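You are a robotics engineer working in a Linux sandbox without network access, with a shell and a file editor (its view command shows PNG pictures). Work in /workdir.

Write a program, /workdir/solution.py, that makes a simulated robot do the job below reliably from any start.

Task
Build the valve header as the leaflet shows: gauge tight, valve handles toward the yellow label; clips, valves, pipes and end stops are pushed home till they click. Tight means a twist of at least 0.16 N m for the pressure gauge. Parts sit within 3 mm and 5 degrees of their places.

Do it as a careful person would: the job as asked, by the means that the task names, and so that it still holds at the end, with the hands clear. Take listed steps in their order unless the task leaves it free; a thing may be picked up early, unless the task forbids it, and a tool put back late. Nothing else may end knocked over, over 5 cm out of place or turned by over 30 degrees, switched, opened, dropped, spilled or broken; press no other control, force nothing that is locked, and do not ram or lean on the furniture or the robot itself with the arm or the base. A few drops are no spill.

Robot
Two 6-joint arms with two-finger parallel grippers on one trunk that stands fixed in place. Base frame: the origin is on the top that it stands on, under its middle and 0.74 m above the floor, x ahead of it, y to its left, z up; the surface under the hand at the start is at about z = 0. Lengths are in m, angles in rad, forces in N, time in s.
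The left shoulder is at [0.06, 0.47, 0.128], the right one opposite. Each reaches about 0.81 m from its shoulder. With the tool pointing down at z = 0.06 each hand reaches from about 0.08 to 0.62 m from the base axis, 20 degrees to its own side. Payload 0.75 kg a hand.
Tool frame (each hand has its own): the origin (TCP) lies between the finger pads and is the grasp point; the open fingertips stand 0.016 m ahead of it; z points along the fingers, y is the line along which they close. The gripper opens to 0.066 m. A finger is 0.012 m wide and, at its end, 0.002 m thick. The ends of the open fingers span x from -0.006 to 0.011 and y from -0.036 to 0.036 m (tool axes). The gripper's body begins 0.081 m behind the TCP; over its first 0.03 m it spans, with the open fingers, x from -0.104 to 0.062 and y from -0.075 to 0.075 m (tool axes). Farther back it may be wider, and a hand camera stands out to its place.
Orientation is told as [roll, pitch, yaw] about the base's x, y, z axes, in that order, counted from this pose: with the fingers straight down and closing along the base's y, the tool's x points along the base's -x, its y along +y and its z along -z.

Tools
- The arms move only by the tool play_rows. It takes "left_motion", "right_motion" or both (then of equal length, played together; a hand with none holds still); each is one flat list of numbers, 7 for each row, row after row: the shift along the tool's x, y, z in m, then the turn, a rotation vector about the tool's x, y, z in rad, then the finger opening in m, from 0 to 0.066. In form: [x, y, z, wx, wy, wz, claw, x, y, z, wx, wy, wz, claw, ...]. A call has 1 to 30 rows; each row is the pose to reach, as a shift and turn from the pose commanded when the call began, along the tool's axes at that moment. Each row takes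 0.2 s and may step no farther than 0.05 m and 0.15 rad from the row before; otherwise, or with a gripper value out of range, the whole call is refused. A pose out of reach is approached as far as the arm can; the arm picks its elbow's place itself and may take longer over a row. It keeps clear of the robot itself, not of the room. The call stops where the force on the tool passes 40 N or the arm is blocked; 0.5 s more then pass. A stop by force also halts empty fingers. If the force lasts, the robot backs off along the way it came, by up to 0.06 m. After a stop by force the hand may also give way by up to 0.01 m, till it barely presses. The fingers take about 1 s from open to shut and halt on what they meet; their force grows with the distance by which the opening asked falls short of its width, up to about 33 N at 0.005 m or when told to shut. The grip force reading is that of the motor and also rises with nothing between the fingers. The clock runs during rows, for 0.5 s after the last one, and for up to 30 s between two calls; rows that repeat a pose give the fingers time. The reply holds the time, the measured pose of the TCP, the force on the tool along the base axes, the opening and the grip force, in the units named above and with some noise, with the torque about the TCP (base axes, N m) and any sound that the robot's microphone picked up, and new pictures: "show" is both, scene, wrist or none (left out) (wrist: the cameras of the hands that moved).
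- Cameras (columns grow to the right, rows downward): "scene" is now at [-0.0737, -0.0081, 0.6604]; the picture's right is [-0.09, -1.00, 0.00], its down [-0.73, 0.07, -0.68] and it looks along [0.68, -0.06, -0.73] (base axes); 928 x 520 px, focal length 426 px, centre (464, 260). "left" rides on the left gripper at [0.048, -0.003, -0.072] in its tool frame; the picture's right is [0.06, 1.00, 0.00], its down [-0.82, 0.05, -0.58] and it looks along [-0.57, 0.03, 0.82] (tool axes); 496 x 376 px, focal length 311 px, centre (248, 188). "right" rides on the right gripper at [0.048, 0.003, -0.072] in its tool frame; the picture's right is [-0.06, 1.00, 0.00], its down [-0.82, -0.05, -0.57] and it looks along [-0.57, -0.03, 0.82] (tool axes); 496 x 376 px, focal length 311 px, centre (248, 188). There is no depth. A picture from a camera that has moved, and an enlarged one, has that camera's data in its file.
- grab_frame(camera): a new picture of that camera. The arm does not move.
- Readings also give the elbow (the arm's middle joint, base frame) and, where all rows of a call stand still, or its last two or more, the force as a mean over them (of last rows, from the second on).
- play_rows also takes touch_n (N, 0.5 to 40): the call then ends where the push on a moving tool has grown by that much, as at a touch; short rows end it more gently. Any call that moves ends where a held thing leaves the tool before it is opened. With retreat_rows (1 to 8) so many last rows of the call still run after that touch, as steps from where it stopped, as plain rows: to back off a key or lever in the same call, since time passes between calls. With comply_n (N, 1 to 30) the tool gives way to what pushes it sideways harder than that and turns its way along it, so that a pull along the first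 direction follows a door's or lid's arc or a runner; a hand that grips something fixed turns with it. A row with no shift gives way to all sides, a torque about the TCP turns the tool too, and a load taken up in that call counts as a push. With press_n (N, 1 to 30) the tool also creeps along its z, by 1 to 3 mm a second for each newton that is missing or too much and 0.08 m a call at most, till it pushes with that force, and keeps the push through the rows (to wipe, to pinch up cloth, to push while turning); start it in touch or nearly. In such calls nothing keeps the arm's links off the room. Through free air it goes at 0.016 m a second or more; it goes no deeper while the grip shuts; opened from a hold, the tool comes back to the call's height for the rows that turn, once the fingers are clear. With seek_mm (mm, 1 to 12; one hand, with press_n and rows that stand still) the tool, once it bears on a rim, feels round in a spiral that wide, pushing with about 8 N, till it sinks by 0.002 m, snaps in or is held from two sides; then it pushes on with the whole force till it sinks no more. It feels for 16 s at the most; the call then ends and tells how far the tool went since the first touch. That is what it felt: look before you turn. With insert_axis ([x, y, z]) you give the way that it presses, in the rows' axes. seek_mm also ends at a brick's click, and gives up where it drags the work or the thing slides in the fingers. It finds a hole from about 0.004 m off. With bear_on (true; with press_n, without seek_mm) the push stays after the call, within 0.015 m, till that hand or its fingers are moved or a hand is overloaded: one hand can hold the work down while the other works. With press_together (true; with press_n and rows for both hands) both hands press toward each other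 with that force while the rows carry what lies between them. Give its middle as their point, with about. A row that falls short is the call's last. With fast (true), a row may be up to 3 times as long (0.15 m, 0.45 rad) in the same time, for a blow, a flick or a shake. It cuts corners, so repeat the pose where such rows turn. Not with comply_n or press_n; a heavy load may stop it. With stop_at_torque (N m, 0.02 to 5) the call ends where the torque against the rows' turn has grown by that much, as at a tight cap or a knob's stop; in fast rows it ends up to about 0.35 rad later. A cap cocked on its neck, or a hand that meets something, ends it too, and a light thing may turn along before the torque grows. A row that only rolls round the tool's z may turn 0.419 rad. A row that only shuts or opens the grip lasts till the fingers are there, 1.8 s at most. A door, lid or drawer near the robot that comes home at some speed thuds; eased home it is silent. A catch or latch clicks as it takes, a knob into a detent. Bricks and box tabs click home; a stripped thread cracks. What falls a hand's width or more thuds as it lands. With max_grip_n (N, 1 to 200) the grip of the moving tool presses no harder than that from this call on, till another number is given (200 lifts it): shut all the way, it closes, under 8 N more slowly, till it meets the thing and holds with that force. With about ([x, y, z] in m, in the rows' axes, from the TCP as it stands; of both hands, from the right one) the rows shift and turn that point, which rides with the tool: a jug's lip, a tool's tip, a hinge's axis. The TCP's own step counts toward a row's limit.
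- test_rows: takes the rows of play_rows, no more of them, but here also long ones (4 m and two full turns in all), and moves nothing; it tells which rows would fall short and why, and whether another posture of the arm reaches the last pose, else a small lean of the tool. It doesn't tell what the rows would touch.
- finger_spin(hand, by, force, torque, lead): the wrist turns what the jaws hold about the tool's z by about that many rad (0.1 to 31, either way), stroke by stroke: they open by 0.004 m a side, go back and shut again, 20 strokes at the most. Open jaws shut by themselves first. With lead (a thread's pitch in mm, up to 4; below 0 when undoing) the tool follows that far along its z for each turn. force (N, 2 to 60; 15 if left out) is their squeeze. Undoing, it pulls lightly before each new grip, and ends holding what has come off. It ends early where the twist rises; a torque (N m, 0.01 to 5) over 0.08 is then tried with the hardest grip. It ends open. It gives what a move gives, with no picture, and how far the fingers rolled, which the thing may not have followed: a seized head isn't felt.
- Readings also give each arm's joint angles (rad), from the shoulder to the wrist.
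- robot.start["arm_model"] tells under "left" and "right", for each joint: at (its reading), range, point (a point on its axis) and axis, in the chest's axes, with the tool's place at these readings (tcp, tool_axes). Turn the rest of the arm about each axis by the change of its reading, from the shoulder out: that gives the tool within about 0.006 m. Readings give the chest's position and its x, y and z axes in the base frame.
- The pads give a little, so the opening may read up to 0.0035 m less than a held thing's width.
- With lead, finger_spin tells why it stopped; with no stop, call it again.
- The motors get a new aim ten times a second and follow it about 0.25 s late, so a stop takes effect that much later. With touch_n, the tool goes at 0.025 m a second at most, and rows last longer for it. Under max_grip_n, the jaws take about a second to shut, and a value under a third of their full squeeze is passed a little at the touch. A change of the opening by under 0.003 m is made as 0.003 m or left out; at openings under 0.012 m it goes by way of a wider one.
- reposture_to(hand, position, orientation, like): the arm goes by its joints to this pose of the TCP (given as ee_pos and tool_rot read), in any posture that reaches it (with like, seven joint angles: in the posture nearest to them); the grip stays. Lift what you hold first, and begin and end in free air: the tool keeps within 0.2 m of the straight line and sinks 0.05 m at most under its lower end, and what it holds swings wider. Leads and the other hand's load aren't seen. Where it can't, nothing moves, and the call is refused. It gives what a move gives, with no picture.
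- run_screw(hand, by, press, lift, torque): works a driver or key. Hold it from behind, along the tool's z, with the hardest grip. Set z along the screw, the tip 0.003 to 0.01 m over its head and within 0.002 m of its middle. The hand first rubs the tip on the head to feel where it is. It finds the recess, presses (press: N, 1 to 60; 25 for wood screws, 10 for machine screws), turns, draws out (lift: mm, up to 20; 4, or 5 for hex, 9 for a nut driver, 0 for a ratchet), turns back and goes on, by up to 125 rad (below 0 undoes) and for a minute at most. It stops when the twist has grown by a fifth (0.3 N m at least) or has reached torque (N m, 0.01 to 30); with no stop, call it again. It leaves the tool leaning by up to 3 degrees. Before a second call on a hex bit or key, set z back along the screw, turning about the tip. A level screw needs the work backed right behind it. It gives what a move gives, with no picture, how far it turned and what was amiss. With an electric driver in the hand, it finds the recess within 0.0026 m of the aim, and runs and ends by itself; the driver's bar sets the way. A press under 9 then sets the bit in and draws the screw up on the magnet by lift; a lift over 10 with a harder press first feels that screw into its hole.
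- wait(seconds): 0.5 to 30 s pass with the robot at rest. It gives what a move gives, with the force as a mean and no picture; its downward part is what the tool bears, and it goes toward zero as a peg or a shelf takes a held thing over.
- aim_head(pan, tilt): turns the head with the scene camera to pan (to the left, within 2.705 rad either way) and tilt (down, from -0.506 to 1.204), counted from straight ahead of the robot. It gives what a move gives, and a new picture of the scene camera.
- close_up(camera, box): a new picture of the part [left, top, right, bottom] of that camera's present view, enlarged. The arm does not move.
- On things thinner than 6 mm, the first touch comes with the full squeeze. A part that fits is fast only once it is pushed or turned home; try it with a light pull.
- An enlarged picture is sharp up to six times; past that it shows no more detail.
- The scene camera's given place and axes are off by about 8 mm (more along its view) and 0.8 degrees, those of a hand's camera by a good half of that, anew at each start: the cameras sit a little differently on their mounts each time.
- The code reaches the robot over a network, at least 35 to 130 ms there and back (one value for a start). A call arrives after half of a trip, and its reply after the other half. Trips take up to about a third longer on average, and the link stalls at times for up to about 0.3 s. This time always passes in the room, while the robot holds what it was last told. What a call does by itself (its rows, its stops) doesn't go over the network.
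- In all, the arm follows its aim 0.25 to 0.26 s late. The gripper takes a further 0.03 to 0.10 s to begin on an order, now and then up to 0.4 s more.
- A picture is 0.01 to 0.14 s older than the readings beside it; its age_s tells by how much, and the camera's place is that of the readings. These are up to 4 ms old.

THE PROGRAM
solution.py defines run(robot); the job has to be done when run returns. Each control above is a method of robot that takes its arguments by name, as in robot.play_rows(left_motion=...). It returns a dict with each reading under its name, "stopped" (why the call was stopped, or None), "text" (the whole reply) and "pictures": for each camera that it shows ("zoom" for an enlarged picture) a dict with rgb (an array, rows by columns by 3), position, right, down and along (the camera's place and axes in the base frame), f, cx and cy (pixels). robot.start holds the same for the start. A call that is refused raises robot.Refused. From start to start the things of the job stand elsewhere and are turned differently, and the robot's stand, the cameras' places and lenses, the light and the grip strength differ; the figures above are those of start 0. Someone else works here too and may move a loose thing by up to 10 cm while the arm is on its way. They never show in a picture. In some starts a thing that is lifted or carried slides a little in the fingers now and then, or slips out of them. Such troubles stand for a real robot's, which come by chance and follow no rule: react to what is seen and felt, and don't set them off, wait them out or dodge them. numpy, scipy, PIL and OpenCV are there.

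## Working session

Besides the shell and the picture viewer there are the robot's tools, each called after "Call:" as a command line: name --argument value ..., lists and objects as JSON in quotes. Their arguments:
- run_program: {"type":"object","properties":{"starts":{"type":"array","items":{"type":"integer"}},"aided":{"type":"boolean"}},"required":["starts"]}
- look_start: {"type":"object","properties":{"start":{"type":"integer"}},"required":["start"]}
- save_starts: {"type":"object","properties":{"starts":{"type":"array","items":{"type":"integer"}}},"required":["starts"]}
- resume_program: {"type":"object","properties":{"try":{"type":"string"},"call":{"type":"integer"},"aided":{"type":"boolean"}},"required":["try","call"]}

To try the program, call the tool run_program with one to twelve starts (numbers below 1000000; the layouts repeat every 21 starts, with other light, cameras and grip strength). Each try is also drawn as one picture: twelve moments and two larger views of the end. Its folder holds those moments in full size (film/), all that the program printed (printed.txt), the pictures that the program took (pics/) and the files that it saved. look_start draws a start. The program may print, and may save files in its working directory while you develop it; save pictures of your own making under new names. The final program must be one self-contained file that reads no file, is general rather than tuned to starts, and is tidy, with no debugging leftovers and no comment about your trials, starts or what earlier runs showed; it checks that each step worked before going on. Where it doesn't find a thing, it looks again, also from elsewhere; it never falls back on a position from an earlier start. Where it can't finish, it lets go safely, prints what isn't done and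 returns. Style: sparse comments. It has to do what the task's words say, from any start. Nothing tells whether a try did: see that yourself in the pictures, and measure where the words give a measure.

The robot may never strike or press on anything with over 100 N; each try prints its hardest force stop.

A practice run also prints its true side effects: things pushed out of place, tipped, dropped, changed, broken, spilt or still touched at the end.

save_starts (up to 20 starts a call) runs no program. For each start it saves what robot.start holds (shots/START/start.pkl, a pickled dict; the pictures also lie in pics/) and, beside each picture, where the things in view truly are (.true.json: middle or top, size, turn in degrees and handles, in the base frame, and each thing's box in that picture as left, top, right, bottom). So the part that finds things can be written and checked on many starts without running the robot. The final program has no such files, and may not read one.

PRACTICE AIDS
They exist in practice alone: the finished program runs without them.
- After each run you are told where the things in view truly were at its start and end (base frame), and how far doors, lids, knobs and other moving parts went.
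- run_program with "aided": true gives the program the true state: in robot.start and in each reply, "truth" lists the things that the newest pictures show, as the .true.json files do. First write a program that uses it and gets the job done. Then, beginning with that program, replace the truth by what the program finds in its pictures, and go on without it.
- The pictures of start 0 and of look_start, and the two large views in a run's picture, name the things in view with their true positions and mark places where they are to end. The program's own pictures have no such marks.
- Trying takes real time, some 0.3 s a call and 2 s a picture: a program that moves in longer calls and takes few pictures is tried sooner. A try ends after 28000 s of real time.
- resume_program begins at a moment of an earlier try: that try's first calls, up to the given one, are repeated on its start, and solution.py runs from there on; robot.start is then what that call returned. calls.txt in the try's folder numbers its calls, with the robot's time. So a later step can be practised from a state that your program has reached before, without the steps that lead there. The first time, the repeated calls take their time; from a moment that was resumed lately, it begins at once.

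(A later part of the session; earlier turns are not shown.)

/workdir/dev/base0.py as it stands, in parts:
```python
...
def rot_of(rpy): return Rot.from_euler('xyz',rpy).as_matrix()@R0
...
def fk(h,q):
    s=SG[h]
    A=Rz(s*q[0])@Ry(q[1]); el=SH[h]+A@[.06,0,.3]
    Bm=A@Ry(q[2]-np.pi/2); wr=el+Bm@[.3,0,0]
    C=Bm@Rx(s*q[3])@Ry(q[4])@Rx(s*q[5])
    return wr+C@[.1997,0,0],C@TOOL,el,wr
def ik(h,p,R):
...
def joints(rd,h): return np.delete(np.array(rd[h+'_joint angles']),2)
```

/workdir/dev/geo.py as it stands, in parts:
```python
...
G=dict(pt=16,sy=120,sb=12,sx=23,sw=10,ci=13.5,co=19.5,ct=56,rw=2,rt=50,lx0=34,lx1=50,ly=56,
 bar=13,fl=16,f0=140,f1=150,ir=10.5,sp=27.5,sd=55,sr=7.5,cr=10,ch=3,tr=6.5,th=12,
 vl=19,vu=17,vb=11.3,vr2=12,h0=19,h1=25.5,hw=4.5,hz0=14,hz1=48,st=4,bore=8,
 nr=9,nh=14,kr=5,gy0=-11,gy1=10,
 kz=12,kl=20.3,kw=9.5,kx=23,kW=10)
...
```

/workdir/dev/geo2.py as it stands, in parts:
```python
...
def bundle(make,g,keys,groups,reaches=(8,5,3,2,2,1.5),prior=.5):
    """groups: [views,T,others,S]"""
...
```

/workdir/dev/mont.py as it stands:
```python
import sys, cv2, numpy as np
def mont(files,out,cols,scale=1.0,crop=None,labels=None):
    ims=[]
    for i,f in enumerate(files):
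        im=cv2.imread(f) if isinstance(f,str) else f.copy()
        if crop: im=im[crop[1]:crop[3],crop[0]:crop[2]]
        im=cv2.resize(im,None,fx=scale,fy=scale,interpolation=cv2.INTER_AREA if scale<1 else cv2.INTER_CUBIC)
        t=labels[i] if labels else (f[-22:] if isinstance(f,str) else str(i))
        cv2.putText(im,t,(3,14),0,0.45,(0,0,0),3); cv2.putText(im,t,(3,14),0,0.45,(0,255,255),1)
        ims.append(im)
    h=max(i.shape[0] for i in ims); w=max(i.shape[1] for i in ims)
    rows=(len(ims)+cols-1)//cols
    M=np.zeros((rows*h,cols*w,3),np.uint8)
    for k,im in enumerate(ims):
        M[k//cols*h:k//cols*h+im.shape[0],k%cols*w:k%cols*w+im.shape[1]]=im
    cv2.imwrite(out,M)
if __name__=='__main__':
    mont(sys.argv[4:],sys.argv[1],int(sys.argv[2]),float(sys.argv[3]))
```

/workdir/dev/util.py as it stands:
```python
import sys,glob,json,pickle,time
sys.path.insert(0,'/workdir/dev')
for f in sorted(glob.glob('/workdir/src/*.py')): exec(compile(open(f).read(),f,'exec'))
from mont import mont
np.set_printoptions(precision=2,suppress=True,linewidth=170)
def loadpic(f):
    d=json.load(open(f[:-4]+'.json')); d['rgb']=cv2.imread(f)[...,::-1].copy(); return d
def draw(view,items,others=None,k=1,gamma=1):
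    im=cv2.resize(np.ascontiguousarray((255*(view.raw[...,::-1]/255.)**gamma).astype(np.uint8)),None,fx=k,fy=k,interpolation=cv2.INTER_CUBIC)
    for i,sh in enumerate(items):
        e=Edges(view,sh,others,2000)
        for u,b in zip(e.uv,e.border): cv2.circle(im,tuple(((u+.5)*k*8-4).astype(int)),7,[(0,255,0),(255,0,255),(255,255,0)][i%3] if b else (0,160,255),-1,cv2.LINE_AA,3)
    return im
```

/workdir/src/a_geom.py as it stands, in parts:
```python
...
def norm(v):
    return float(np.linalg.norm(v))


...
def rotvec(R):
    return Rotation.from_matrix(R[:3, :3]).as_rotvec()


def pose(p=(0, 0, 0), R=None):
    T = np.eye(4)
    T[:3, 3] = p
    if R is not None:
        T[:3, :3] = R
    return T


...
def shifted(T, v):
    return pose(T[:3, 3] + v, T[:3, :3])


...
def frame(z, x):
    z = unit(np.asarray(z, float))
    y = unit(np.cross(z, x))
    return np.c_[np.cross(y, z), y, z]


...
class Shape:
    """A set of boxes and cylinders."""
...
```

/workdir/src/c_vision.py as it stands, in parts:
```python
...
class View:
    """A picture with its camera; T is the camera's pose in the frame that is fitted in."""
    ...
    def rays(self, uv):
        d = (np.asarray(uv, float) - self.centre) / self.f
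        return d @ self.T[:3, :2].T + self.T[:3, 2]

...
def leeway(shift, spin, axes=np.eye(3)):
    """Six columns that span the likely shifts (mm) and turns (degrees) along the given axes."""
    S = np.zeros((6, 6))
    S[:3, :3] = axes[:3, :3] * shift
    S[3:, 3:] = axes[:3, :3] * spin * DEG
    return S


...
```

Call:
run_program --starts '[0,21]'

```text
start 0: the program crashed; ended at 115 s after 100 calls; force stops 0; side effects: none; picture: runs/010_start0/film.png
truly, at the start (base frame, m): brass header middle [0.575, 0.041, 0.039], turned 90.0 degrees; saddle clip middle [0.558, -0.192, 0.024], turned -107.0 degrees; saddle clip middle [0.611, 0.258, 0.024], turned -19.0 degrees; pressure gauge middle [0.6, 0.36, 0.049], turned 90.0 degrees; red push-fit valve middle [0.599, -0.235, 0.024], turned 164.0 degrees; white push-fit valve middle [0.632, -0.054, 0.024], turned 69.0 degrees; blue push-fit valve middle [0.293, -0.196, 0.01], turned 173.0 degrees; red pipe length middle [0.52, 0.285, 0.057], turned 90.0 degrees; white pipe length middle [0.445, 0.285, 0.057], turned 90.0 degrees; blue pipe length middle [0.37, 0.285, 0.057], turned 90.0 degrees; red end stop middle [0.478, -0.335, 0.011], turned 102.0 degrees; white end stop middle [0.522, 0.369, 0.025], turned 15.0 degrees; blue end stop middle [0.482, -0.27, 0.025], turned -21.0 degrees; leaflet middle [0.168, -0.022, 0.133], turned 92.0 degrees; header mount middle [0.425, 0.05, 0.042], turned 90.0 degrees; valve header board middle [0.485, 0.05, 0.016], turned 90.0 degrees
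truly, at the end (base frame, m): brass header middle [0.575, 0.041, 0.039], turned 90.0 degrees; saddle clip middle [0.558, -0.192, 0.024], turned -107.0 degrees; saddle clip middle [0.611, 0.258, 0.024], turned -19.0 degrees; pressure gauge middle [0.6, 0.36, 0.049], turned 90.0 degrees; white push-fit valve middle [0.632, -0.054, 0.024], turned 69.0 degrees; blue push-fit valve middle [0.293, -0.196, 0.01], turned 173.0 degrees; red pipe length middle [0.52, 0.285, 0.057], turned 90.0 degrees; white pipe length middle [0.445, 0.285, 0.057], turned 90.0 degrees; blue pipe length middle [0.37, 0.285, 0.057], turned 90.0 degrees; red end stop middle [0.478, -0.335, 0.011], turned 102.0 degrees; white end stop middle [0.522, 0.369, 0.025], turned 15.0 degrees; blue end stop middle [0.482, -0.27, 0.025], turned -21.0 degrees; header mount middle [0.425, 0.05, 0.042], turned 90.0 degrees; valve header board middle [0.485, 0.05, 0.016], turned 90.0 degrees; leaflet middle [0.168, -0.022, 0.133], turned 92.0 degrees; scrap tray middle [0.3, 0.495, 0.013], turned 90.0 degrees
ight_tool_rot: [0.002, -0.581, 0.59]
right_force: [0.6, 1.2, 3.0]
right_torque: [-0.04, 0.15, -0.12]
right_width: 0.0661
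right_finger_force: 0.0
right_joint angles: [0.939, 0.417, 0.0, 1.419, -0.271, 0.771, 0.49]
right_elbow: [0.1639, -0.3281, 0.3781]
chest position: [-0.0001, 0.0002, 0.1281]
chest axes: [[1.0, 0.0, 0.0], [0.0, 1.0, 0.0], [0.0, 0.0, 1.0]]
head pan, tilt: [-0.093, 0.822]
[ 0.94506513  0.40683385  1.41647662 -0.27912157  0.76597168  0.49208619] dict_keys(['stopped', 'text', 'clock', 'left_ee_pos', 'left_tool_rot', 'left_force', 'left_torque', 'left_width', 'left_finger_force', 'left_joint angles', 'left_elbow', 'right_ee_pos', 'right_tool_rot', 'right_force', 'right_torque', 'right_width', 'right_finger_force', 'right_joint angles', 'right_elbow', 'chest position', 'chest axes', 'head pan, tilt', 'pictures'])
clock: 59.6
left_ee_pos: [0.35, 0.4995, 0.2645]
left_tool_rot: [0.002, 0.019, 0.0]
left_force: [1.4, 0.1, 0.1]
left_torque: [0.02, 0.0, 0.03]
left_width: 0.0661
left_finger_force: 0.0
left_joint angles: [-0.099, -0.206, 0.0, 1.676, -0.003, 1.693, -0.099]
left_elbow: [0.057, 0.4699, 0.4342]
right_ee_pos: [0.4266, -0.0331, 0.1181]
right_tool_rot: [-0.016, -0.562, 0.602]
right_force: [7.1, 7.5, -1.4]
right_torque: [0.08, -0.08, 0.11]
right_width: 0.0661
right_finger_force: 0.1
right_joint angles: [0.939, 0.443, 0.0, 1.419, -0.279, 0.768, 0.492]
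right_elbow: [0.1681, -0.3231, 0.3731]
right joints allow a turn about the tool's z of: [2.443, -3.491]
chest position: [-0.0001, 0.0002, 0.1281]
chest axes: [[1.0, 0.0, 0.0], [0.0, 1.0, 0.0], [0.0, 0.0, 1.0]]
head pan, tilt: [-0.093, 0.822]
Traceback (most recent call last):
  File "solution.py", line 75, in run
    goq([q0+s*.03,q0+s*.03]+[q0+s*a for a in (-.025,-.025,.018,.018,-.012,-.012,.008,.008,-.004,-.004,0)])
    ~~~^^^^^^^^^^^^^^^^^^^^^^^^^^^^^^^^^^^^^^^^^^^^^^^^^^^^^^^^^^^^^^^^^^^^^^^^^^^^^^^^^^^^^^^^^^^^^^^^^^^
  File "solution.py", line 61, in goq
    r=robot.play_rows(right_motion=[float(x) for x in rows],**kw); cur[:]=p1,R1
Refused: row 3 steps farther than a row can; nothing moved

start 21: the program crashed; ended at 107 s after 100 calls; force stops 0; side effects: none; picture: runs/010_start21/film.png
truly, at the start (base frame, m): brass header middle [0.575, 0.041, 0.039], turned 90.0 degrees; saddle clip middle [0.558, -0.192, 0.024], turned -107.0 degrees; saddle clip middle [0.611, 0.258, 0.024], turned -19.0 degrees; pressure gauge middle [0.6, 0.36, 0.049], turned 90.0 degrees; red push-fit valve middle [0.599, -0.235, 0.024], turned 164.0 degrees; white push-fit valve middle [0.632, -0.054, 0.024], turned 69.0 degrees; blue push-fit valve middle [0.293, -0.196, 0.01], turned 173.0 degrees; red pipe length middle [0.52, 0.285, 0.057], turned 90.0 degrees; white pipe length middle [0.445, 0.285, 0.057], turned 90.0 degrees; blue pipe length middle [0.37, 0.285, 0.057], turned 90.0 degrees; red end stop middle [0.478, -0.335, 0.011], turned 102.0 degrees; white end stop middle [0.522, 0.369, 0.025], turned 15.0 degrees; blue end stop middle [0.482, -0.27, 0.025], turned -21.0 degrees; leaflet middle [0.168, -0.022, 0.133], turned 92.0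 degrees; header mount middle [0.425, 0.05, 0.042], turned 90.0 degrees; valve header board middle [0.485, 0.05, 0.016], turned 90.0 degrees
truly, at the end (base frame, m): brass header middle [0.575, 0.041, 0.039], turned 90.0 degrees; saddle clip middle [0.558, -0.192, 0.024], turned -107.0 degrees; saddle clip middle [0.611, 0.258, 0.024], turned -19.0 degrees; pressure gauge middle [0.6, 0.36, 0.049], turned 90.0 degrees; white push-fit valve middle [0.632, -0.054, 0.024], turned 69.0 degrees; blue push-fit valve middle [0.293, -0.196, 0.01], turned 173.0 degrees; red pipe length middle [0.52, 0.285, 0.057], turned 90.0 degrees; white pipe length middle [0.445, 0.285, 0.057], turned 90.0 degrees; blue pipe length middle [0.37, 0.285, 0.057], turned 90.0 degrees; red end stop middle [0.478, -0.335, 0.011], turned 102.0 degrees; white end stop middle [0.522, 0.369, 0.025], turned 15.0 degrees; blue end stop middle [0.482, -0.27, 0.025], turned -21.0 degrees; header mount middle [0.425, 0.05, 0.042], turned 90.0 degrees; valve header board middle [0.485, 0.05, 0.016], turned 90.0 degrees; leaflet middle [0.168, -0.022, 0.133], turned 92.0 degrees; scrap tray middle [0.3, 0.495, 0.013], turned 90.0 degrees
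.1188]
right_tool_rot: [-0.009, -0.557, 0.59]
right_force: [7.5, 10.3, -0.6]
right_torque: [-0.01, 0.14, -0.15]
right_width: 0.0659
right_finger_force: 0.1
right_joint angles: [0.939, 0.443, 0.0, 1.414, -0.272, 0.777, 0.497]
right_elbow: [0.1679, -0.323, 0.374]
chest position: [0.0, -0.0, 0.1279]
chest axes: [[1.0, 0.0, 0.0], [0.0, 1.0, 0.0], [0.0, 0.0, 1.0]]
head pan, tilt: [0.279, 0.918]
[ 0.94506513  0.40683385  1.41647662 -0.27912157  0.76597168  0.49208619] dict_keys(['stopped', 'text', 'clock', 'left_ee_pos', 'left_tool_rot', 'left_force', 'left_torque', 'left_width', 'left_finger_force', 'left_joint angles', 'left_elbow', 'right_ee_pos', 'right_tool_rot', 'right_force', 'right_torque', 'right_width', 'right_finger_force', 'right_joint angles', 'right_elbow', 'chest position', 'chest axes', 'head pan, tilt', 'pictures'])
clock: 53.3
left_ee_pos: [0.35, 0.5008, 0.2644]
left_tool_rot: [-0.003, 0.021, -0.002]
left_force: [1.4, 0.3, 0.9]
left_torque: [-0.02, -0.01, -0.06]
left_width: 0.0659
left_finger_force: 0.1
left_joint angles: [-0.106, -0.204, 0.0, 1.674, 0.002, 1.693, -0.108]
left_elbow: [0.058, 0.47, 0.4342]
right_ee_pos: [0.4269, -0.0335, 0.1193]
right_tool_rot: [-0.021, -0.563, 0.606]
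right_force: [8.8, 9.8, -0.8]
right_torque: [-0.04, 0.06, 0.04]
right_width: 0.0659
right_finger_force: 0.0
right_joint angles: [0.941, 0.442, 0.0, 1.419, -0.284, 0.771, 0.492]
right_elbow: [0.1669, -0.3229, 0.374]
right joints allow a turn about the tool's z of: [2.443, -3.491]
chest position: [0.0, -0.0, 0.1279]
chest axes: [[1.0, 0.0, 0.0], [0.0, 1.0, 0.0], [0.0, 0.0, 1.0]]
head pan, tilt: [0.279, 0.918]
Traceback (most recent call last):
  File "solution.py", line 75, in run
    goq([q0+s*.03,q0+s*.03]+[q0+s*a for a in (-.025,-.025,.018,.018,-.012,-.012,.008,.008,-.004,-.004,0)])
    ~~~^^^^^^^^^^^^^^^^^^^^^^^^^^^^^^^^^^^^^^^^^^^^^^^^^^^^^^^^^^^^^^^^^^^^^^^^^^^^^^^^^^^^^^^^^^^^^^^^^^^
  File "solution.py", line 61, in goq
    r=robot.play_rows(right_motion=[float(x) for x in rows],**kw); cur[:]=p1,R1
Refused: row 3 steps farther than a row can; nothing moved
```

```bash
cd /workdir; sed -i 's/goq(\[q0+s\*.03,q0+s\*.03\]+\[q0+s\*a for a in (-.025,-.025,.018,.018,-.012,-.012,.008,.008,-.004,-.004,0)\])/goq([q0+s*a for a in (.02,.04,.04,.02,0,-.02,-.033,-.033,-.01,.01,.027,.027,0,-.021,-.021,0,.016,.016,-.012,-.012,.008,.008,-.004,-.004,0)])/; s/print(r\[.text.\]); print(q0, r.keys())/pass/; s/^    print(r\[.text.\])$//; s/^    print(robot.test_rows.*$/    open("t.txt","w").write(robot.test_rows(right_motion=[0,0,0,0,0,0,.066])["text"]+r["text"])/' solution.py; tail -28 solution.py
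```

```text
    p=np.array([.425,-.03,.14]); R=Rz(.6)@Ry(-.6)@R0
    robot.reposture_to(hand='left',position=[.35,.5,.27],orientation=[0,0,0])
    q0=[q for q in ik(h,p,R) if q[4]>0][0]
    r=robot.reposture_to(hand=h,position=list(p),orientation=list(rpy_of(R)))
    pass
    cur=[p,R]
    def goq(qs,**kw):
        rows=[]
        for q in qs:
            p1,R1=fk(h,q)[:2]
            rows+=list(cur[1].T@(p1-cur[0]))+list(Rot.from_matrix(cur[1].T@R1).as_rotvec())+[.066]
        r=robot.play_rows(right_motion=[float(x) for x in rows],**kw); cur[:]=p1,R1
        log.append((q.copy(),{k:v for k,v in r.items() if k!='pictures'}))
        return r
    for a in list(np.arange(0,.06,.003))+list(np.arange(.06,-.04,-.003))+list(np.arange(-.04,0.001,.004)):
        r=goq([q0+a*np.array([1,-1,1,1,1,1])])

    for i in range(8):
        r=robot.wait(seconds=2); log.append((log[-1][0],{k:v for k,v in r.items() if k!='pictures'}))
    rng=np.random.default_rng(0)
    for i in range(24):
        s=rng.choice([-1,1],6)
        goq([q0+s*.03,q0+s*.03,q0+s*.015,q0])
    for i in range(12):
        s=rng.choice([-1,1],6)
        goq([q0+s*a for a in (.02,.04,.04,.02,0,-.02,-.033,-.033,-.01,.01,.027,.027,0,-.021,-.021,0,.016,.016,-.012,-.012,.008,.008,-.004,-.004,0)])
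    pickle.dump((q0,log),open('log.pkl','wb'))
    open("t.txt","w").write(robot.test_rows(right_motion=[0,0,0,0,0,0,.066])["text"]+r["text"])
```

Call:
run_program --starts '[0]'

```text
start 0: the program ran to its end; ended at 183 s after 112 calls; force stops 0; side effects: none; picture: runs/011_start0/film.png
truly, at the start (base frame, m): brass header middle [0.575, 0.041, 0.039], turned 90.0 degrees; saddle clip middle [0.558, -0.192, 0.024], turned -107.0 degrees; saddle clip middle [0.611, 0.258, 0.024], turned -19.0 degrees; pressure gauge middle [0.6, 0.36, 0.049], turned 90.0 degrees; red push-fit valve middle [0.599, -0.235, 0.024], turned 164.0 degrees; white push-fit valve middle [0.632, -0.054, 0.024], turned 69.0 degrees; blue push-fit valve middle [0.293, -0.196, 0.01], turned 173.0 degrees; red pipe length middle [0.52, 0.285, 0.057], turned 90.0 degrees; white pipe length middle [0.445, 0.285, 0.057], turned 90.0 degrees; blue pipe length middle [0.37, 0.285, 0.057], turned 90.0 degrees; red end stop middle [0.478, -0.335, 0.011], turned 102.0 degrees; white end stop middle [0.522, 0.369, 0.025], turned 15.0 degrees; blue end stop middle [0.482, -0.27, 0.025], turned -21.0 degrees; leaflet middle [0.168, -0.022, 0.133], turned 92.0 degrees; header mount middle [0.425, 0.05, 0.042], turned 90.0 degrees; valve header board middle [0.485, 0.05, 0.016], turned 90.0 degrees
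truly, at the end (base frame, m): brass header middle [0.575, 0.041, 0.039], turned 90.0 degrees; saddle clip middle [0.611, 0.258, 0.024], turned -19.0 degrees; pressure gauge middle [0.6, 0.36, 0.049], turned 90.0 degrees; white push-fit valve middle [0.632, -0.054, 0.024], turned 69.0 degrees; blue push-fit valve middle [0.293, -0.196, 0.01], turned 173.0 degrees; red pipe length middle [0.52, 0.285, 0.057], turned 90.0 degrees; white pipe length middle [0.445, 0.285, 0.057], turned 90.0 degrees; blue pipe length middle [0.37, 0.285, 0.057], turned 90.0 degrees; red end stop middle [0.478, -0.335, 0.011], turned 102.0 degrees; white end stop middle [0.522, 0.369, 0.025], turned 15.0 degrees; blue end stop middle [0.482, -0.27, 0.025], turned -21.0 degrees; header mount middle [0.425, 0.05, 0.042], turned 90.0 degrees; valve header board middle [0.485, 0.05, 0.016], turned 90.0 degrees; leaflet middle [0.168, -0.022, 0.133], turned 92.0 degrees; scrap tray middle [0.3, 0.495, 0.013], turned 90.0 degrees
```

```bash
cd /workdir; cat > dev/t.py <<'EOF'
exec(open('/workdir/dev/base0.py').read())
np.set_printoptions(precision=1,suppress=True,linewidth=170)
q0,log=pickle.load(open('/workdir/runs/011_start0/log.pkl','rb'))
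h='right'
def jac(q):
    p,R=fk(h,q)[:2]; J=np.zeros((6,6))
    for i in range(6):
        p1,R1=fk(h,q+1e-6*np.eye(6)[i])[:2]; J[:3,i]=(p1-p)/1e-6; J[3:,i]=Rot.from_matrix(R1@R.T).as_rotvec()/1e-6
    return J
print(jac(q0)[:3]*1000)
for i,(q,r) in enumerate(log):
    if i<66 and i%3: continue
    if 66<i<73: continue
    p=np.array(r[h+'_ee_pos']); qm=joints(r,h)
    tau=jac(qm).T@np.r_[r[h+'_force'],r[h+'_torque']]
    print(i,'cmd',round((q-q0)[0]*1000,1),'err',(qm-q)*1000,'xyz',(p-fk(h,q)[0])*1000,'tau',tau.round(1))
EOF
python3 dev/t.py; head -c 600 runs/011_start0/t.txt
```

```text
[[-440.     7.  -140.4 -113.4  -66.6    0. ]
 [ 365.     9.7 -194.3   70.2 -159.9    0. ]
 [  -0.  -570.4 -396.6  -36.9  -99.4   -0. ]]
0 cmd 0.0 err [-6.1 10.2  2.5  8.1  4.  -2.1] xyz [ 1.1 -3.2 -7.3] tau [-0.4 -1.5 -1.3 -0.1 -0.3  0.1]
3 cmd 9.0 err [-6.1 19.2  0.5  1.1 -4.  -2.1] xyz [  2.3  -2.2 -10.9] tau [-0.6 -0.6 -1.7 -0.3 -1.  -0. ]
6 cmd 18.0 err [-5.1 28.2  3.5 -0.9  0.  -0.1] xyz [  1.1  -2.6 -17.4] tau [ 0.   0.2 -2.5 -0.2 -1.7 -0. ]
9 cmd 27.0 err [-5.1 34.2  8.5 -4.9 -1.   2.9] xyz [  1.5  -3.8 -21.4] tau [ 0.   0.4 -2.7 -0.2 -1.9 -0.1]
12 cmd 36.0 err [-5.1 34.2  4.5 -4.9 -4.   0.9] xyz [  2.2  -2.3 -19.9] tau [ 0.1  0.5 -3.1 -0.2 -2.3 -0. ]
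15 cmd 45.0 err [-4.1 36.2  2.5 -2.9  9.  -1.1] xyz [  0.7  -3.6 -21.1] tau [-0.2  1.8  0.3 -0.2 -0.4 -0.1]
18 cmd 54.0 err [-6.1 33.2  6.5 -1.9  2.  -3.1] xyz [  1.7  -3.9 -20.2] tau [-0.2  1.5 -0.8 -0.2 -1.1 -0.1]
21 cmd 57.0 err [-0.1 29.2  8.5 -4.9  4.   5.9] xyz [ -1.1  -2.7 -19.1] tau [-0.3  0.7 -0.3 -0.1 -0.4 -0. ]
24 cmd 48.0 err [ 3.9 20.2  8.5  9.1 12.  -8.1] xyz [ -4.3  -2.4 -15. ] tau [0.1 1.3 2.7 0.2 1.5 0.1]
27 cmd 39.0 err [ 5.9 11.2 15.5  4.1  1.  -2.1] xyz [ -5.6  -1.8 -12.5] tau [-0.1  0.1  1.3  0.1  0.9 -0. ]
30 cmd 30.0 err [ 1.9  7.2 17.5  8.1  3.  -2.1] xyz [ -5.3  -2.7 -11.1] tau [-0.2  0.9  3.2  0.2  1.9  0. ]
33 cmd 21.0 err [ 5.9  8.2 18.5  1.1 -2.  -0.1] xyz [ -5.   -1.6 -10.8] tau [-0.2 -0.4  1.   0.1  0.9  0. ]
36 cmd 12.0 err [ 4.9  8.2 20.5  3.1  4.  -0.1] xyz [ -5.9  -2.8 -12. ] tau [-0.1  0.4  2.8  0.2  1.8  0. ]
39 cmd 3.0 err [ 6.9  8.2 15.5 -1.9  6.   1.9] xyz [ -5.6  -1.8 -11.4] tau [-0.   0.1  2.6  0.3  1.8  0. ]
42 cmd -6.0 err [ 6.9  8.2 15.5  2.1 -1.   2.9] xyz [ -5.6  -0.7 -10.7] tau [ 0.4 -0.3  1.7  0.3  1.3  0. ]
45 cmd -15.0 err [ 4.9  9.2 15.5  4.1  8.  -1.1] xyz [ -6.3  -2.3 -12.5] tau [-0.2  0.6  3.2  0.3  2.1  0.1]
48 cmd -24.0 err [ 3.9  9.2 14.5  8.1  3.  -4.1] xyz [ -5.2  -1.7 -11.8] tau [-0.1  0.2  2.4  0.2  1.6  0. ]
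51 cmd -33.0 err [ 7.9 12.2  5.5  1.1 14.  -3.1] xyz [ -5.3  -0.8 -11.4] tau [ 0.2 -0.5  1.7  0.2  1.4  0. ]
54 cmd -40.0 err [ 5.9  9.2  9.5  5.1 11.   1.9] xyz [ -5.5  -1.2 -10.3] tau [0.2 0.6 2.2 0.3 1.4 0.1]
57 cmd -28.0 err [-4.1 22.2 -0.5 -1.9  4.  -1.1] xyz [  2.   -2.8 -13. ] tau [ 0.2 -0.9 -1.8 -0.2 -1.  -0.1]
60 cmd -16.0 err [-4.1 34.2  6.5 -1.9  0.  -1.1] xyz [  0.9  -3.1 -21.6] tau [-0.2  0.8 -2.4 -0.2 -1.8 -0. ]
63 cmd -4.0 err [-6.1 36.2  4.5  4.1  8.  -5.1] xyz [  0.9  -4.4 -23.3] tau [ 0.3  0.8 -1.7 -0.  -1.3  0. ]
66 cmd 0.0 err [-3.1 35.2  4.5 -1.9  4.   3.9] xyz [  0.7  -2.8 -21. ] tau [-0.2  1.1 -1.3 -0.1 -1.2 -0. ]
73 cmd 0.0 err [ 3.9 36.2 14.5  3.1  4.  -5.1] xyz [ -5.   -1.9 -26.4] tau [ 0.   2.7  1.6  0.   0.2 -0.1]
74 cmd 0.0 err [-3.1  7.2  2.5  5.1  5.   4.9] xyz [ 0.1 -2.3 -5.3] tau [-0.7 -1.6 -1.4 -0.1 -0.3  0.2]
75 cmd 0.0 err [ 3.9 33.2  7.5  5.1 16.  -2.1] xyz [ -5.1  -1.9 -23.5] tau [0.1 1.9 1.4 0.2 0.4 0. ]
76 cmd 0.0 err [  3.9  35.2  -4.5   8.1  14.  -12.1] xyz [ -3.3   0.6 -19.8] tau [ 0.4  0.3 -2.9 -0.1 -2.  -0. ]
77 cmd 0.0 err [-4.1 36.2  9.5  1.1 14.  -0.1] xyz [ -0.9  -5.6 -25.2] tau [0.2 2.5 1.2 0.1 0.1 0. ]
78 cmd 0.0 err [ 3.9 12.2 -4.5  7.1  5.   3.9] xyz [-2.8  2.4 -5.1] tau [ 0.2 -1.8 -1.   0.1 -0.2  0.1]
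79 cmd 0.0 err [-6.1  7.2  7.5  1.1 -2.  -7.1] xyz [ 1.1 -3.1 -6.7] tau [-0.2 -1.8 -1.7 -0.3 -0.6 -0.1]
80 cmd 0.0 err [-3.1 10.2 -1.5  3.1  7.   6.9] xyz [ 0.2 -1.7 -5.6] tau [-0.3 -1.5 -1.3 -0.1 -0.4  0.1]
81 cmd 0.0 err [ 0.9 36.2 11.5 -1.9  5.   6.9] xyz [ -2.4  -3.5 -25.9] tau [0.1 2.9 1.5 0.2 0.  0. ]
82 cmd 0.0 err [ 2.9 38.2 -4.5 10.1  7.  -2.1] xyz [ -2.6   1.4 -21.1] tau [ 1.4  0.3 -2.8  0.3 -2.   0.1]
83 cmd 0.0 err [ 5.9 36.2 12.5 -3.9  7.  -2.1] xyz [ -5.1  -2.  -26.5] tau [ 0.1  2.3  1.4  0.   0.3 -0.1]
84 cmd 0.0 err [ 3.9 29.2 23.5  7.1 -3.  -5.1] xyz [ -5.9  -2.3 -25.5] tau [ 0.3  2.4  1.4  0.2  0.1 -0. ]
85 cmd 0.0 err [-6.1  5.2 23.5  7.1 -9.   1.9] xyz [ -1.2  -5.3 -11.8] tau [-0.7  1.   3.2  0.2  1.8  0.1]
86 cmd 0.0 err [ 5.9  7.2 21.5  1.1 -3.  -0.1] xyz [ -5.4  -1.9 -11.4] tau [-0.2  0.4  3.   0.2  1.9  0. ]
87 cmd 0.0 err [ 3.9 36.2  9.5 -1.9 11.  -5.1] xyz [ -3.6  -2.5 -24.8] tau [ 0.3  1.9 -0.1 -0.  -0.5 -0.1]
88 cmd 0.0 err [-4.1 35.2 -1.5  1.1 12.   3.9] xyz [  1.   -3.6 -20.8] tau [ 0.2  0.5 -2.8 -0.2 -2.   0. ]
89 cmd 0.0 err [-3.1 10.2  2.5 -1.9  0.   8.9] xyz [ 0.6 -1.4 -6.1] tau [-0.3 -1.8 -1.3 -0.1 -0.4  0.1]
90 cmd 0.0 err [ -6.1   8.2  16.5  10.1  -2.  -10.1] xyz [ -0.7  -5.1 -11.6] tau [-1.   0.2  2.9 -0.   1.9 -0. ]
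91 cmd 0.0 err [ 2.9  8.2 16.5  0.1  9.  -7.1] xyz [ -4.3  -3.8 -12.4] tau [-0.4 -0.   2.6 -0.   1.9 -0.1]
92 cmd 0.0 err [ 5.9 35.2 23.5 -8.9 -2.   1.9] xyz [ -5.6  -3.2 -28.7] tau [-0.1  2.5  1.3 -0.   0.2 -0.1]
93 cmd 0.0 err [ 5.9  7.2 18.5 -3.9  7.  -0.1] xyz [ -5.2  -3.1 -11.7] tau [ 0.3  0.3  2.7  0.2  1.8 -0.1]
94 cmd 0.0 err [ 5.9 31.2 18.5 -1.9  5.   4.9] xyz [ -5.4  -3.5 -25.5] tau [0.2 1.7 1.  0.1 0.2 0. ]
95 cmd 0.0 err [ 2.9  7.2 18.5  3.1 -2.  -3.1] xyz [ -4.7  -2.1 -11.1] tau [-0.7  0.9  3.3  0.1  1.9 -0.1]
96 cmd 0.0 err [ 3.9  8.2 18.5  7.1  4.  -0.1] xyz [ -5.9  -2.4 -12.1] tau [-0.   0.3  2.8  0.3  1.9  0.1]
97 cmd 0.0 err [-4.1 21.2 14.5 -1.9  0.  -0.1] xyz [ -0.1  -4.8 -16.7] tau [-0.3  0.9  1.1 -0.   0.4 -0.1]
98 cmd 0.0 err [-4.1 22.2 11.5 -1.9  2.  -0.1] xyz [ -0.   -4.4 -17.4] tau [ 0.5  0.4  0.1  0.  -0.  -0.1]
99 cmd 0.0 err [ 5.9 26.2  2.5 -1.9  9.   3.9] xyz [ -3.3   0.  -15.6] tau [ 0.8  0.1 -1.2  0.  -0.8 -0. ]
100 cmd 0.0 err [-1.1 19.2  7.5  3.1  7.  -0.1] xyz [ -1.4  -3.1 -14.2] tau [0.5 0.6 0.8 0.2 0.4 0. ]
101 cmd 0.0 err [-1.1 21.2  9.5 -1.9  0.   1.9] xyz [ -0.8  -2.4 -15.7] tau [-0.2  0.3 -0.6 -0.1 -0.6 -0. ]
102 cmd 0.0 err [ 0.9 21.2  5.5  8.1  9.  -3.1] xyz [ -2.7  -1.9 -15.3] tau [-0.1  1.   1.4  0.1  0.6  0. ]
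103 cmd 0.0 err [ 0.9 21.2 12.5  0.1  5.   1.9] xyz [ -2.8  -2.9 -17.2] tau [ 0.   0.1 -0.1  0.  -0.   0. ]
104 cmd 0.0 err [ 0.9 22.2 11.5  1.1  0.  -0.1] xyz [ -2.   -2.3 -17.2] tau [-0.2  0.5 -1.1 -0.1 -0.9  0. ]
105 cmd 0.0 err [-3.1 19.2 12.5  1.1  2.  -2.1] xyz [ -1.1  -4.  -15.8] tau [-0.3  1.2  2.4  0.2  1.2  0.1]
106 cmd 0.0 err [-3.1 22.2  4.5  1.1  5.  -2.1] xyz [ -0.4  -2.6 -14.7] tau [-0.2 -0.7 -1.8 -0.2 -0.9 -0. ]
107 cmd 0.0 err [-1.1 22.2  2.5  5.1  7.  -5.1] xyz [ -0.6  -1.9 -14.5] tau [ 0.3 -0.4 -2.1 -0.1 -1.2 -0. ]
108 cmd 0.0 err [-1.1 28.2  5.5  7.1  4.  -5.1] xyz [ -1.7  -1.5 -18.3] tau [-0.4  0.6 -0.8 -0.1 -0.8  0. ]
every row is in reachclock: 80.6
left_ee_pos: [0.3499, 0.4996, 0.2647]
left_tool_rot: [0.002, 0.019, 0.0]
left_force: [0.3, 0.0, -0.4]
left_mean force: [0.41, -0.3, 0.06]
left_torque: [0.0, -0.03, 0.05]
left_width: 0.0661
left_finger_force: 0.0
left_joint angles: [-0.099, -0.206, 0.0, 1.676, -0.003, 1.693, -0.101]
left_elbow: [0.057, 0.4699, 0.4342]
right_ee_pos: [0.4245, -0.0323, 0.1209]
right_tool_rot: [-0.016, -0.565, 0.604]
right_force: [3.1, 3.1, -1.2]
right_mean force: [3.29, 3.44, -1.46]
right_torque: [0.04, -0.04, 0.06]
right_width: 0.0661
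right_finger_force: 0.0
right_joint angles: [0
```

```bash
cd /workdir; cat >> dev/t.py <<'EOF'
print('----')
for i in list(range(40,48))+list(range(65,74)):
    q,r=log[i]; p=np.array(r[h+'_ee_pos']); qm=joints(r,h); R=rot_of(r[h+'_tool_rot'])
    qi=[x for x in ik(h,p,R) if x[4]>0][0]
    print(i,r['clock'],(qm-q0)*1000,(qi-qm)*1000,p*1000,np.array(r['left_ee_pos'])*1000, joints(r,'left')*1000)
EOF
python3 dev/t.py | sed -n '/----/,$p'
```

```text
----
40 38.5 [ 7.9 10.2 11.5  0.1  9.   3.9] [-0.5 -1.3  2.7 -0.5 -1.7  1. ] [419.3 -31.3 128.7] [350.3 499.3 264.1] [ -98. -204. 1674.   -3. 1693.  -99.]
41 39.6 [ 2.9 14.2 11.5  3.1  4.  -3.1] [-0.4 -3.   2.  -1.5 -2.7  2.8] [421.7 -31.8 128.1] [350.3 499.3 264.2] [ -98. -204. 1674.   -3. 1693.  -99.]
42 40.4 [ 0.9 14.2  9.5 -3.9 -7.  -3.1] [-0.5 -1.4  1.5  1.5  0.5 -1.2] [424.  -31.1 129.1] [350.3 499.3 264.2] [ -99. -204. 1674.   -3. 1693.  -99.]
43 41.2 [ -6.1  15.2   9.5  -3.9  -7.  -12.1] [ 0.4  0.6  0.1  1.6 -0.3  0.4] [426.9 -32.9 128. ] [350.3 499.3 264.2] [ -99. -204. 1674.   -3. 1693.  -99.]
44 42.1 [ -6.1  19.2   4.5  -1.9  -7.  -16.1] [-1.1 -0.8  1.3  1.2  0.4  0.2] [427.9 -32.7 127.9] [350.3 499.3 264.2] [ -99. -204. 1676.   -3. 1693.  -99.]
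45 42.9 [-10.1  24.2   0.5 -10.9  -7.  -16.1] [ 0.7 -2.5  4.6  0.8 -2.7 -0.1] [430.2 -33.5 126.9] [350.2 499.4 264.2] [ -99. -204. 1676.   -3. 1693.  -99.]
46 43.8 [-13.1  29.2  -6.5 -10.9  -7.  -23.1] [-0.  -2.4  4.2 -0.3 -3.3  2.5] [433.1 -33.4 127. ] [350.2 499.4 264.2] [ -99. -204. 1676.   -3. 1693.  -99.]
47 44.6 [-15.1  29.2  -9.5 -15.9 -19.  -24.1] [ 0.  -0.8  2.2 -0.5 -0.6  1.3] [435.9 -32.  129.2] [350.2 499.4 264.2] [ -99. -204. 1676.   -3. 1693.  -99.]
65 62.2 [-3.1 35.2  2.5 -1.9  4.   3.9] [-0.2 -1.2  2.4 -1.2 -1.2  1.1] [425.9 -32.8 118.6] [350.  499.5 264.5] [ -99. -206. 1676.   -3. 1693.  -99.]
66 64.8 [-3.1 35.2  4.5 -1.9  4.   3.9] [ 0.4 -2.9  2.4 -3.1 -3.2  3. ] [425.7 -32.8 119. ] [350.  499.5 264.5] [ -99. -206. 1676.   -3. 1693.  -99.]
67 67.5 [-3.1 33.2  4.5 -1.9  4.   3.9] [ 0.6 -1.3  2.  -1.7 -2.8  2. ] [425.5 -32.6 119.3] [350.  499.5 264.6] [ -99. -206. 1676.   -3. 1693.  -99.]
68 70.1 [-3.1 33.2  4.5 -1.9  4.   3.9] [ 0.5 -2.2  2.5 -0.2 -3.  -0.9] [425.3 -32.6 119.6] [349.9 499.6 264.6] [ -99. -206. 1676.   -3. 1693.  -99.]
69 72.7 [-3.1 31.2  4.5 -1.9  4.   3.9] [ 1.  -0.8  1.7 -0.1 -1.5 -0.8] [425.1 -32.5 120.1] [349.9 499.6 264.6] [ -99. -206. 1676.   -3. 1693.  -99.]
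70 75.3 [-1.1 31.2  4.5 -1.9  4.   3.9] [-0.7 -1.5  1.8 -0.2 -0.9 -0.6] [424.9 -32.5 120.4] [349.9 499.6 264.6] [ -99. -206. 1676.   -3. 1693.  -99.]
71 78.0 [-1.1 31.2  4.5 -1.9  4.   3.9] [ 0.2 -2.2  2.6 -1.5 -1.6  1.1] [424.6 -32.3 120.6] [349.9 499.6 264.7] [ -99. -206. 1676.   -3. 1693. -101.]
72 80.6 [-1.1 29.2  4.5 -1.9  4.   3.9] [ 0.4 -0.7  2.3 -1.4 -0.8  1.1] [424.5 -32.3 120.9] [349.9 499.6 264.7] [ -99. -206. 1676.   -3. 1693. -101.]
73 82.0 [ 3.9 36.2 14.5  3.1  4.  -5.1] [ 1.1 -1.2  1.  -1.3  0.2  0.2] [420.  -31.9 113.6] [349.9 499.6 264.7] [ -99. -206. 1676.   -3. 1693. -101.]
```

```bash
cd /workdir; cat > dev/t.py <<'EOF'
exec(open('/workdir/dev/util.py').read())
log=pickle.load(open('/workdir/runs/009_start0/grip.pkl','rb'))
ims=[]
for z,p,R,w,hp in log:
    ims.append((255*(z['rgb'][...,::-1]/255.)**.55).astype(np.uint8))
ims2=[(255*(l[4]['rgb'][...,::-1]/255.)**.55).astype(np.uint8) for l in log]
mont([ims[0],ims[1]],'/workdir/view/a.png',2,.9)
d=pickle.load(open('/workdir/shots/3/start.pkl','rb'))
ims2=[ims2[0],ims2[3],(255*(d['pictures']['right']['rgb'][...,::-1]/255.)**.55).astype(np.uint8)]
mont(ims2,'/workdir/view/b.png',3,1.12)
a=cv2.imread('/workdir/view/a.png'); b=cv2.imread('/workdir/view/b.png'); w=min(a.shape[1],b.shape[1])
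cv2.imwrite('/workdir/view/a.png',np.vstack([a[:,:w],b[:,:w]]))
EOF
python3 dev/t.py
```

```text
(no output)
```

View /workdir/view/a.png

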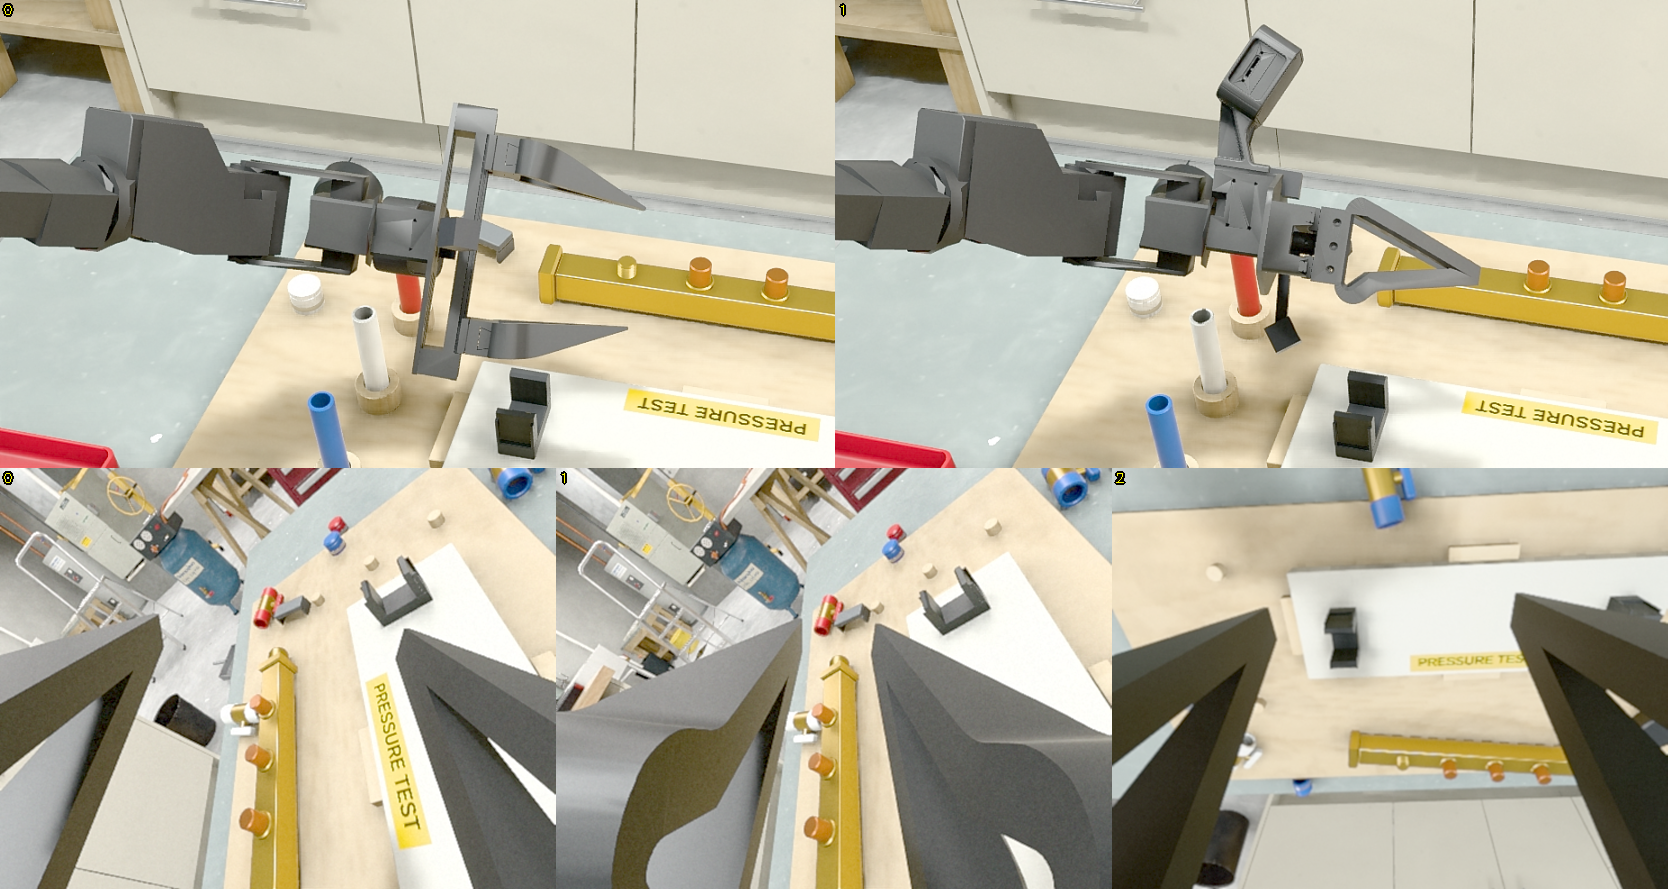

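```bash
cd /workdir; cat > dev/t.py <<'EOF'
exec(open("/workdir/dev/geo2.py").read().rsplit("\nif __"+"name__",1)[0])
def strut(a,b,flat,w,t,stuff):
    a,b=np.array(a,float),np.array(b,float); R=frame(b-a,flat)
    return BOX,R,(a+b)/2+R[:,0]*w/2+R[:,1]*t/2,np.abs([w/2,t/2,norm(b-a)/2]),stuff
LENS={h:pose([48,s*3,-72],frame([-.5749,-s*.0343,.8175],[-s*.0598,.9982,0])) for h,s in (('left',-1),('right',1))}
d=pickle.load(open(f'/workdir/shots/3/start.pkl','rb')); v=View(d['pictures']['right']); v.T=LENS['right']
for y,uvs in ((-33,[(139,125),(146,151),(83,375),(125,176)]),(33,[(362.5,112.5),(356,140),(446,375),(382,166)])):
    r=v.rays(uvs); print(v.eye+r*((y-v.eye[1])/r[:,1:2]))
# silhouettes over all starts: polar scan
acc={}
for h in LENS:
    a=[]
    for s in range(40):
        d=pickle.load(open(f'/workdir/shots/{s}/start.pkl','rb')); a.append(d['pictures'][h]['rgb'].max(2)<95)
    acc[h]=np.mean(a,0)
    v.T=LENS[h]; m=acc[h]>.5
    for sgn,sl in ((-1,slice(0,248)),(1,slice(248,496))):
        pts=[]
        for row in (160,200,260,320,370):
            c=np.flatnonzero(m[row,sl])+sl.start; pts.append((c.max()+.5 if sgn<0 else c.min()-.5,row))
        r=v.rays(pts); print(h,sgn,(v.eye+r*((33*sgn-v.eye[1])/r[:,1:2]))[:,[0,2]].round(1).tolist())
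mont([cv2.cvtColor((acc[h]*255).astype(np.uint8),8) for h in acc],'/workdir/view/a.png',2,1.4)
EOF
python3 dev/t.py
```

```text
[[ 10.29 -33.    18.19]
 [  1.27 -33.    17.97]
 [-15.   -33.   -43.36]
 [  3.89 -33.    -1.02]]
[[ 13.33  33.    10.83]
 [  3.99  33.    12.56]
 [ -9.84  33.   -47.37]
 [  7.23  33.    -7.79]]
left -1 [[-2.1, 11.2], [-5.3, -4.9], [-8.3, -23.5], [-10.4, -37.0], [-11.8, -45.7]]
left 1 [[1.5, 11.8], [-3.6, -2.0], [-7.6, -20.6], [-9.8, -34.9], [-11.4, -44.0]]
right -1 [[-0.3, 14.8], [-3.6, -2.0], [-7.2, -21.0], [-22.4, -27.1], [-16.3, -41.9]]
right 1 [[-1.2, 9.5], [-4.0, -6.7], [-7.1, -24.6], [-9.4, -37.7], [-10.5, -46.3]]
```

```bash
cd /workdir; cat > dev/geo5.py <<'EOF'
exec(open("/workdir/dev/geo2.py").read().rsplit("\nif __"+"name__",1)[0])
def strut(a,b,w,t):
    a,b=np.array(a,float),np.array(b,float); R=frame(b-a,X)
    return BOX,R,(a+b)/2+R[:,0]*w/2+R[:,1]*t/2,np.abs([w/2,t/2,norm(b-a)/2]),BLACK
def fing(g,w=66):
    s=[]
    for a in (-1,1):
        y=w/2
        s.append(box((g['xa'],g['xb']),(a*y,a*(y+g['tt'])),(g['tz']-4,g['tz']),BLACK))
        s.append(strut([g['xa'],a*y,g['tz']],[g['xc'],a*(y+g['yc']),-50],7,-a*1.5))
        s.append(strut([g['xb'],a*(y+g['tt']),g['tz']],[g['xd'],a*(y+g['yd']),-40],-7,a*1.5))
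        s.append(strut([g['xb'],a*y,g['tz']],[g['xd'],a*(y+g['yc']*.85),-40],-7,-a*1.5))
    return Shape(s)
LENS={h:pose([48,s*3,-72],frame([-.5749,-s*.0343,.8175],[-s*.0598,.9982,0])) for h,s in (('left',-1),('right',1))}
G.update(xa=-1.5,xb=8,tt=1.2,tz=15,xc=-22,xd=24,yd=17,yc=6)
gs=[]
for s in range(40):
    d=pickle.load(open(f'/workdir/shots/{s}/start.pkl','rb'))
    for h in LENS:
        v=View(d['pictures'][h]); v.T=LENS[h]
        f=Fit([v],fing(G),np.eye(4),leeway(2.5,.3),tries=200)
        gs.append([[v],f.T,None,leeway(1,.15)])
log=pickle.load(open('/workdir/runs/009_start0/grip.pkl','rb'))
for it in range(4):
    bundle(fing,G,['xa','xb','tt','tz','xc','xd','yd','yc'],gs,(5,3,2))
    m=np.array([np.r_[g[1][:3,3],rotvec(g[1])/DEG] for g in gs]); med=np.median(m,0); print(np.median(m[::2],0),np.median(m[1::2],0),m.std(0))
    for k in ('xa','xb','xc','xd'): G[k]+=med[0]
    G['tz']+=med[2]
    for g in gs: g[1]=shifted(g[1],[-med[0],0,-med[2]])
ims=[draw(g[0][0],[fing(G).at(g[1])],gamma=.5) for g in gs[4:8]]
for l in (log[0],log[3]):
    v=View(l[4]); v.T=LENS['left']; f=Fit([v],fing(G,l[3]*1e3),np.eye(4),leeway(2.5,.3)); print(l[3],f.score,f.T[:3,3],rotvec(f.T)/DEG,np.sqrt(np.diag(f.cov))[:3]); ims.append(draw(v,[fing(G,l[3]*1e3).at(f.T)],gamma=.5))
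mont(ims,'/workdir/view/a.png',3,1.1)
EOF
python3 dev/geo5.py
```

```text
xa=-1.32(0.16) xb=8.46(0.16) tt=1.26(0.02) tz=14.23(0.15) xc=-18.38(0.30) xd=25.59(0.17) yd=4.59(0.13) yc=3.29(0.14) rms 0.41
[ 1.34  0.38  0.   -0.06  0.13  0.15] [ 0.5   0.26  1.94 -0.01  0.04 -0.21] [3.53 2.53 4.03 0.25 0.58 0.33]
xa=-0.24(0.16) xb=9.52(0.16) tt=1.31(0.02) tz=15.51(0.14) xc=-13.96(0.30) xd=27.57(0.17) yd=2.89(0.13) yc=1.46(0.14) rms 0.41
[ 0.21  0.28 -1.15 -0.17  0.21  0.1 ] [-0.58  0.34  0.58  0.15  0.   -0.22] [3.5  2.46 3.98 0.38 0.83 0.38]
xa=-0.28(0.16) xb=9.54(0.16) tt=1.31(0.02) tz=15.07(0.12) xc=-10.36(0.28) xd=27.90(0.17) yd=1.23(0.12) yc=-0.39(0.13) rms 0.41
[ 0.21  0.16 -0.83 -0.34  0.2   0.05] [-0.57  0.4   0.92  0.26 -0.08 -0.21] [3.48 2.4  3.94 0.54 0.94 0.4 ]
xa=-0.30(0.16) xb=9.58(0.15) tt=1.31(0.02) tz=14.62(0.12) xc=-7.54(0.27) xd=28.13(0.17) yd=-0.06(0.11) yc=-1.84(0.12) rms 0.41
[ 0.2   0.1  -0.46 -0.5   0.16 -0.02] [-0.56  0.45  1.23  0.43 -0.15 -0.12] [3.46 2.35 3.97 0.68 1.   0.41]
0.0661 0.15568580449840047 [-4.93  1.75 -1.76] [ 0.03  0.12 -0.  ] [0.26 0.23 0.88]
0.0196 0.1267581623056 [-1.28  1.35  0.39] [ 0.07 -0.01  0.02] [0.43 0.13 1.15]
```

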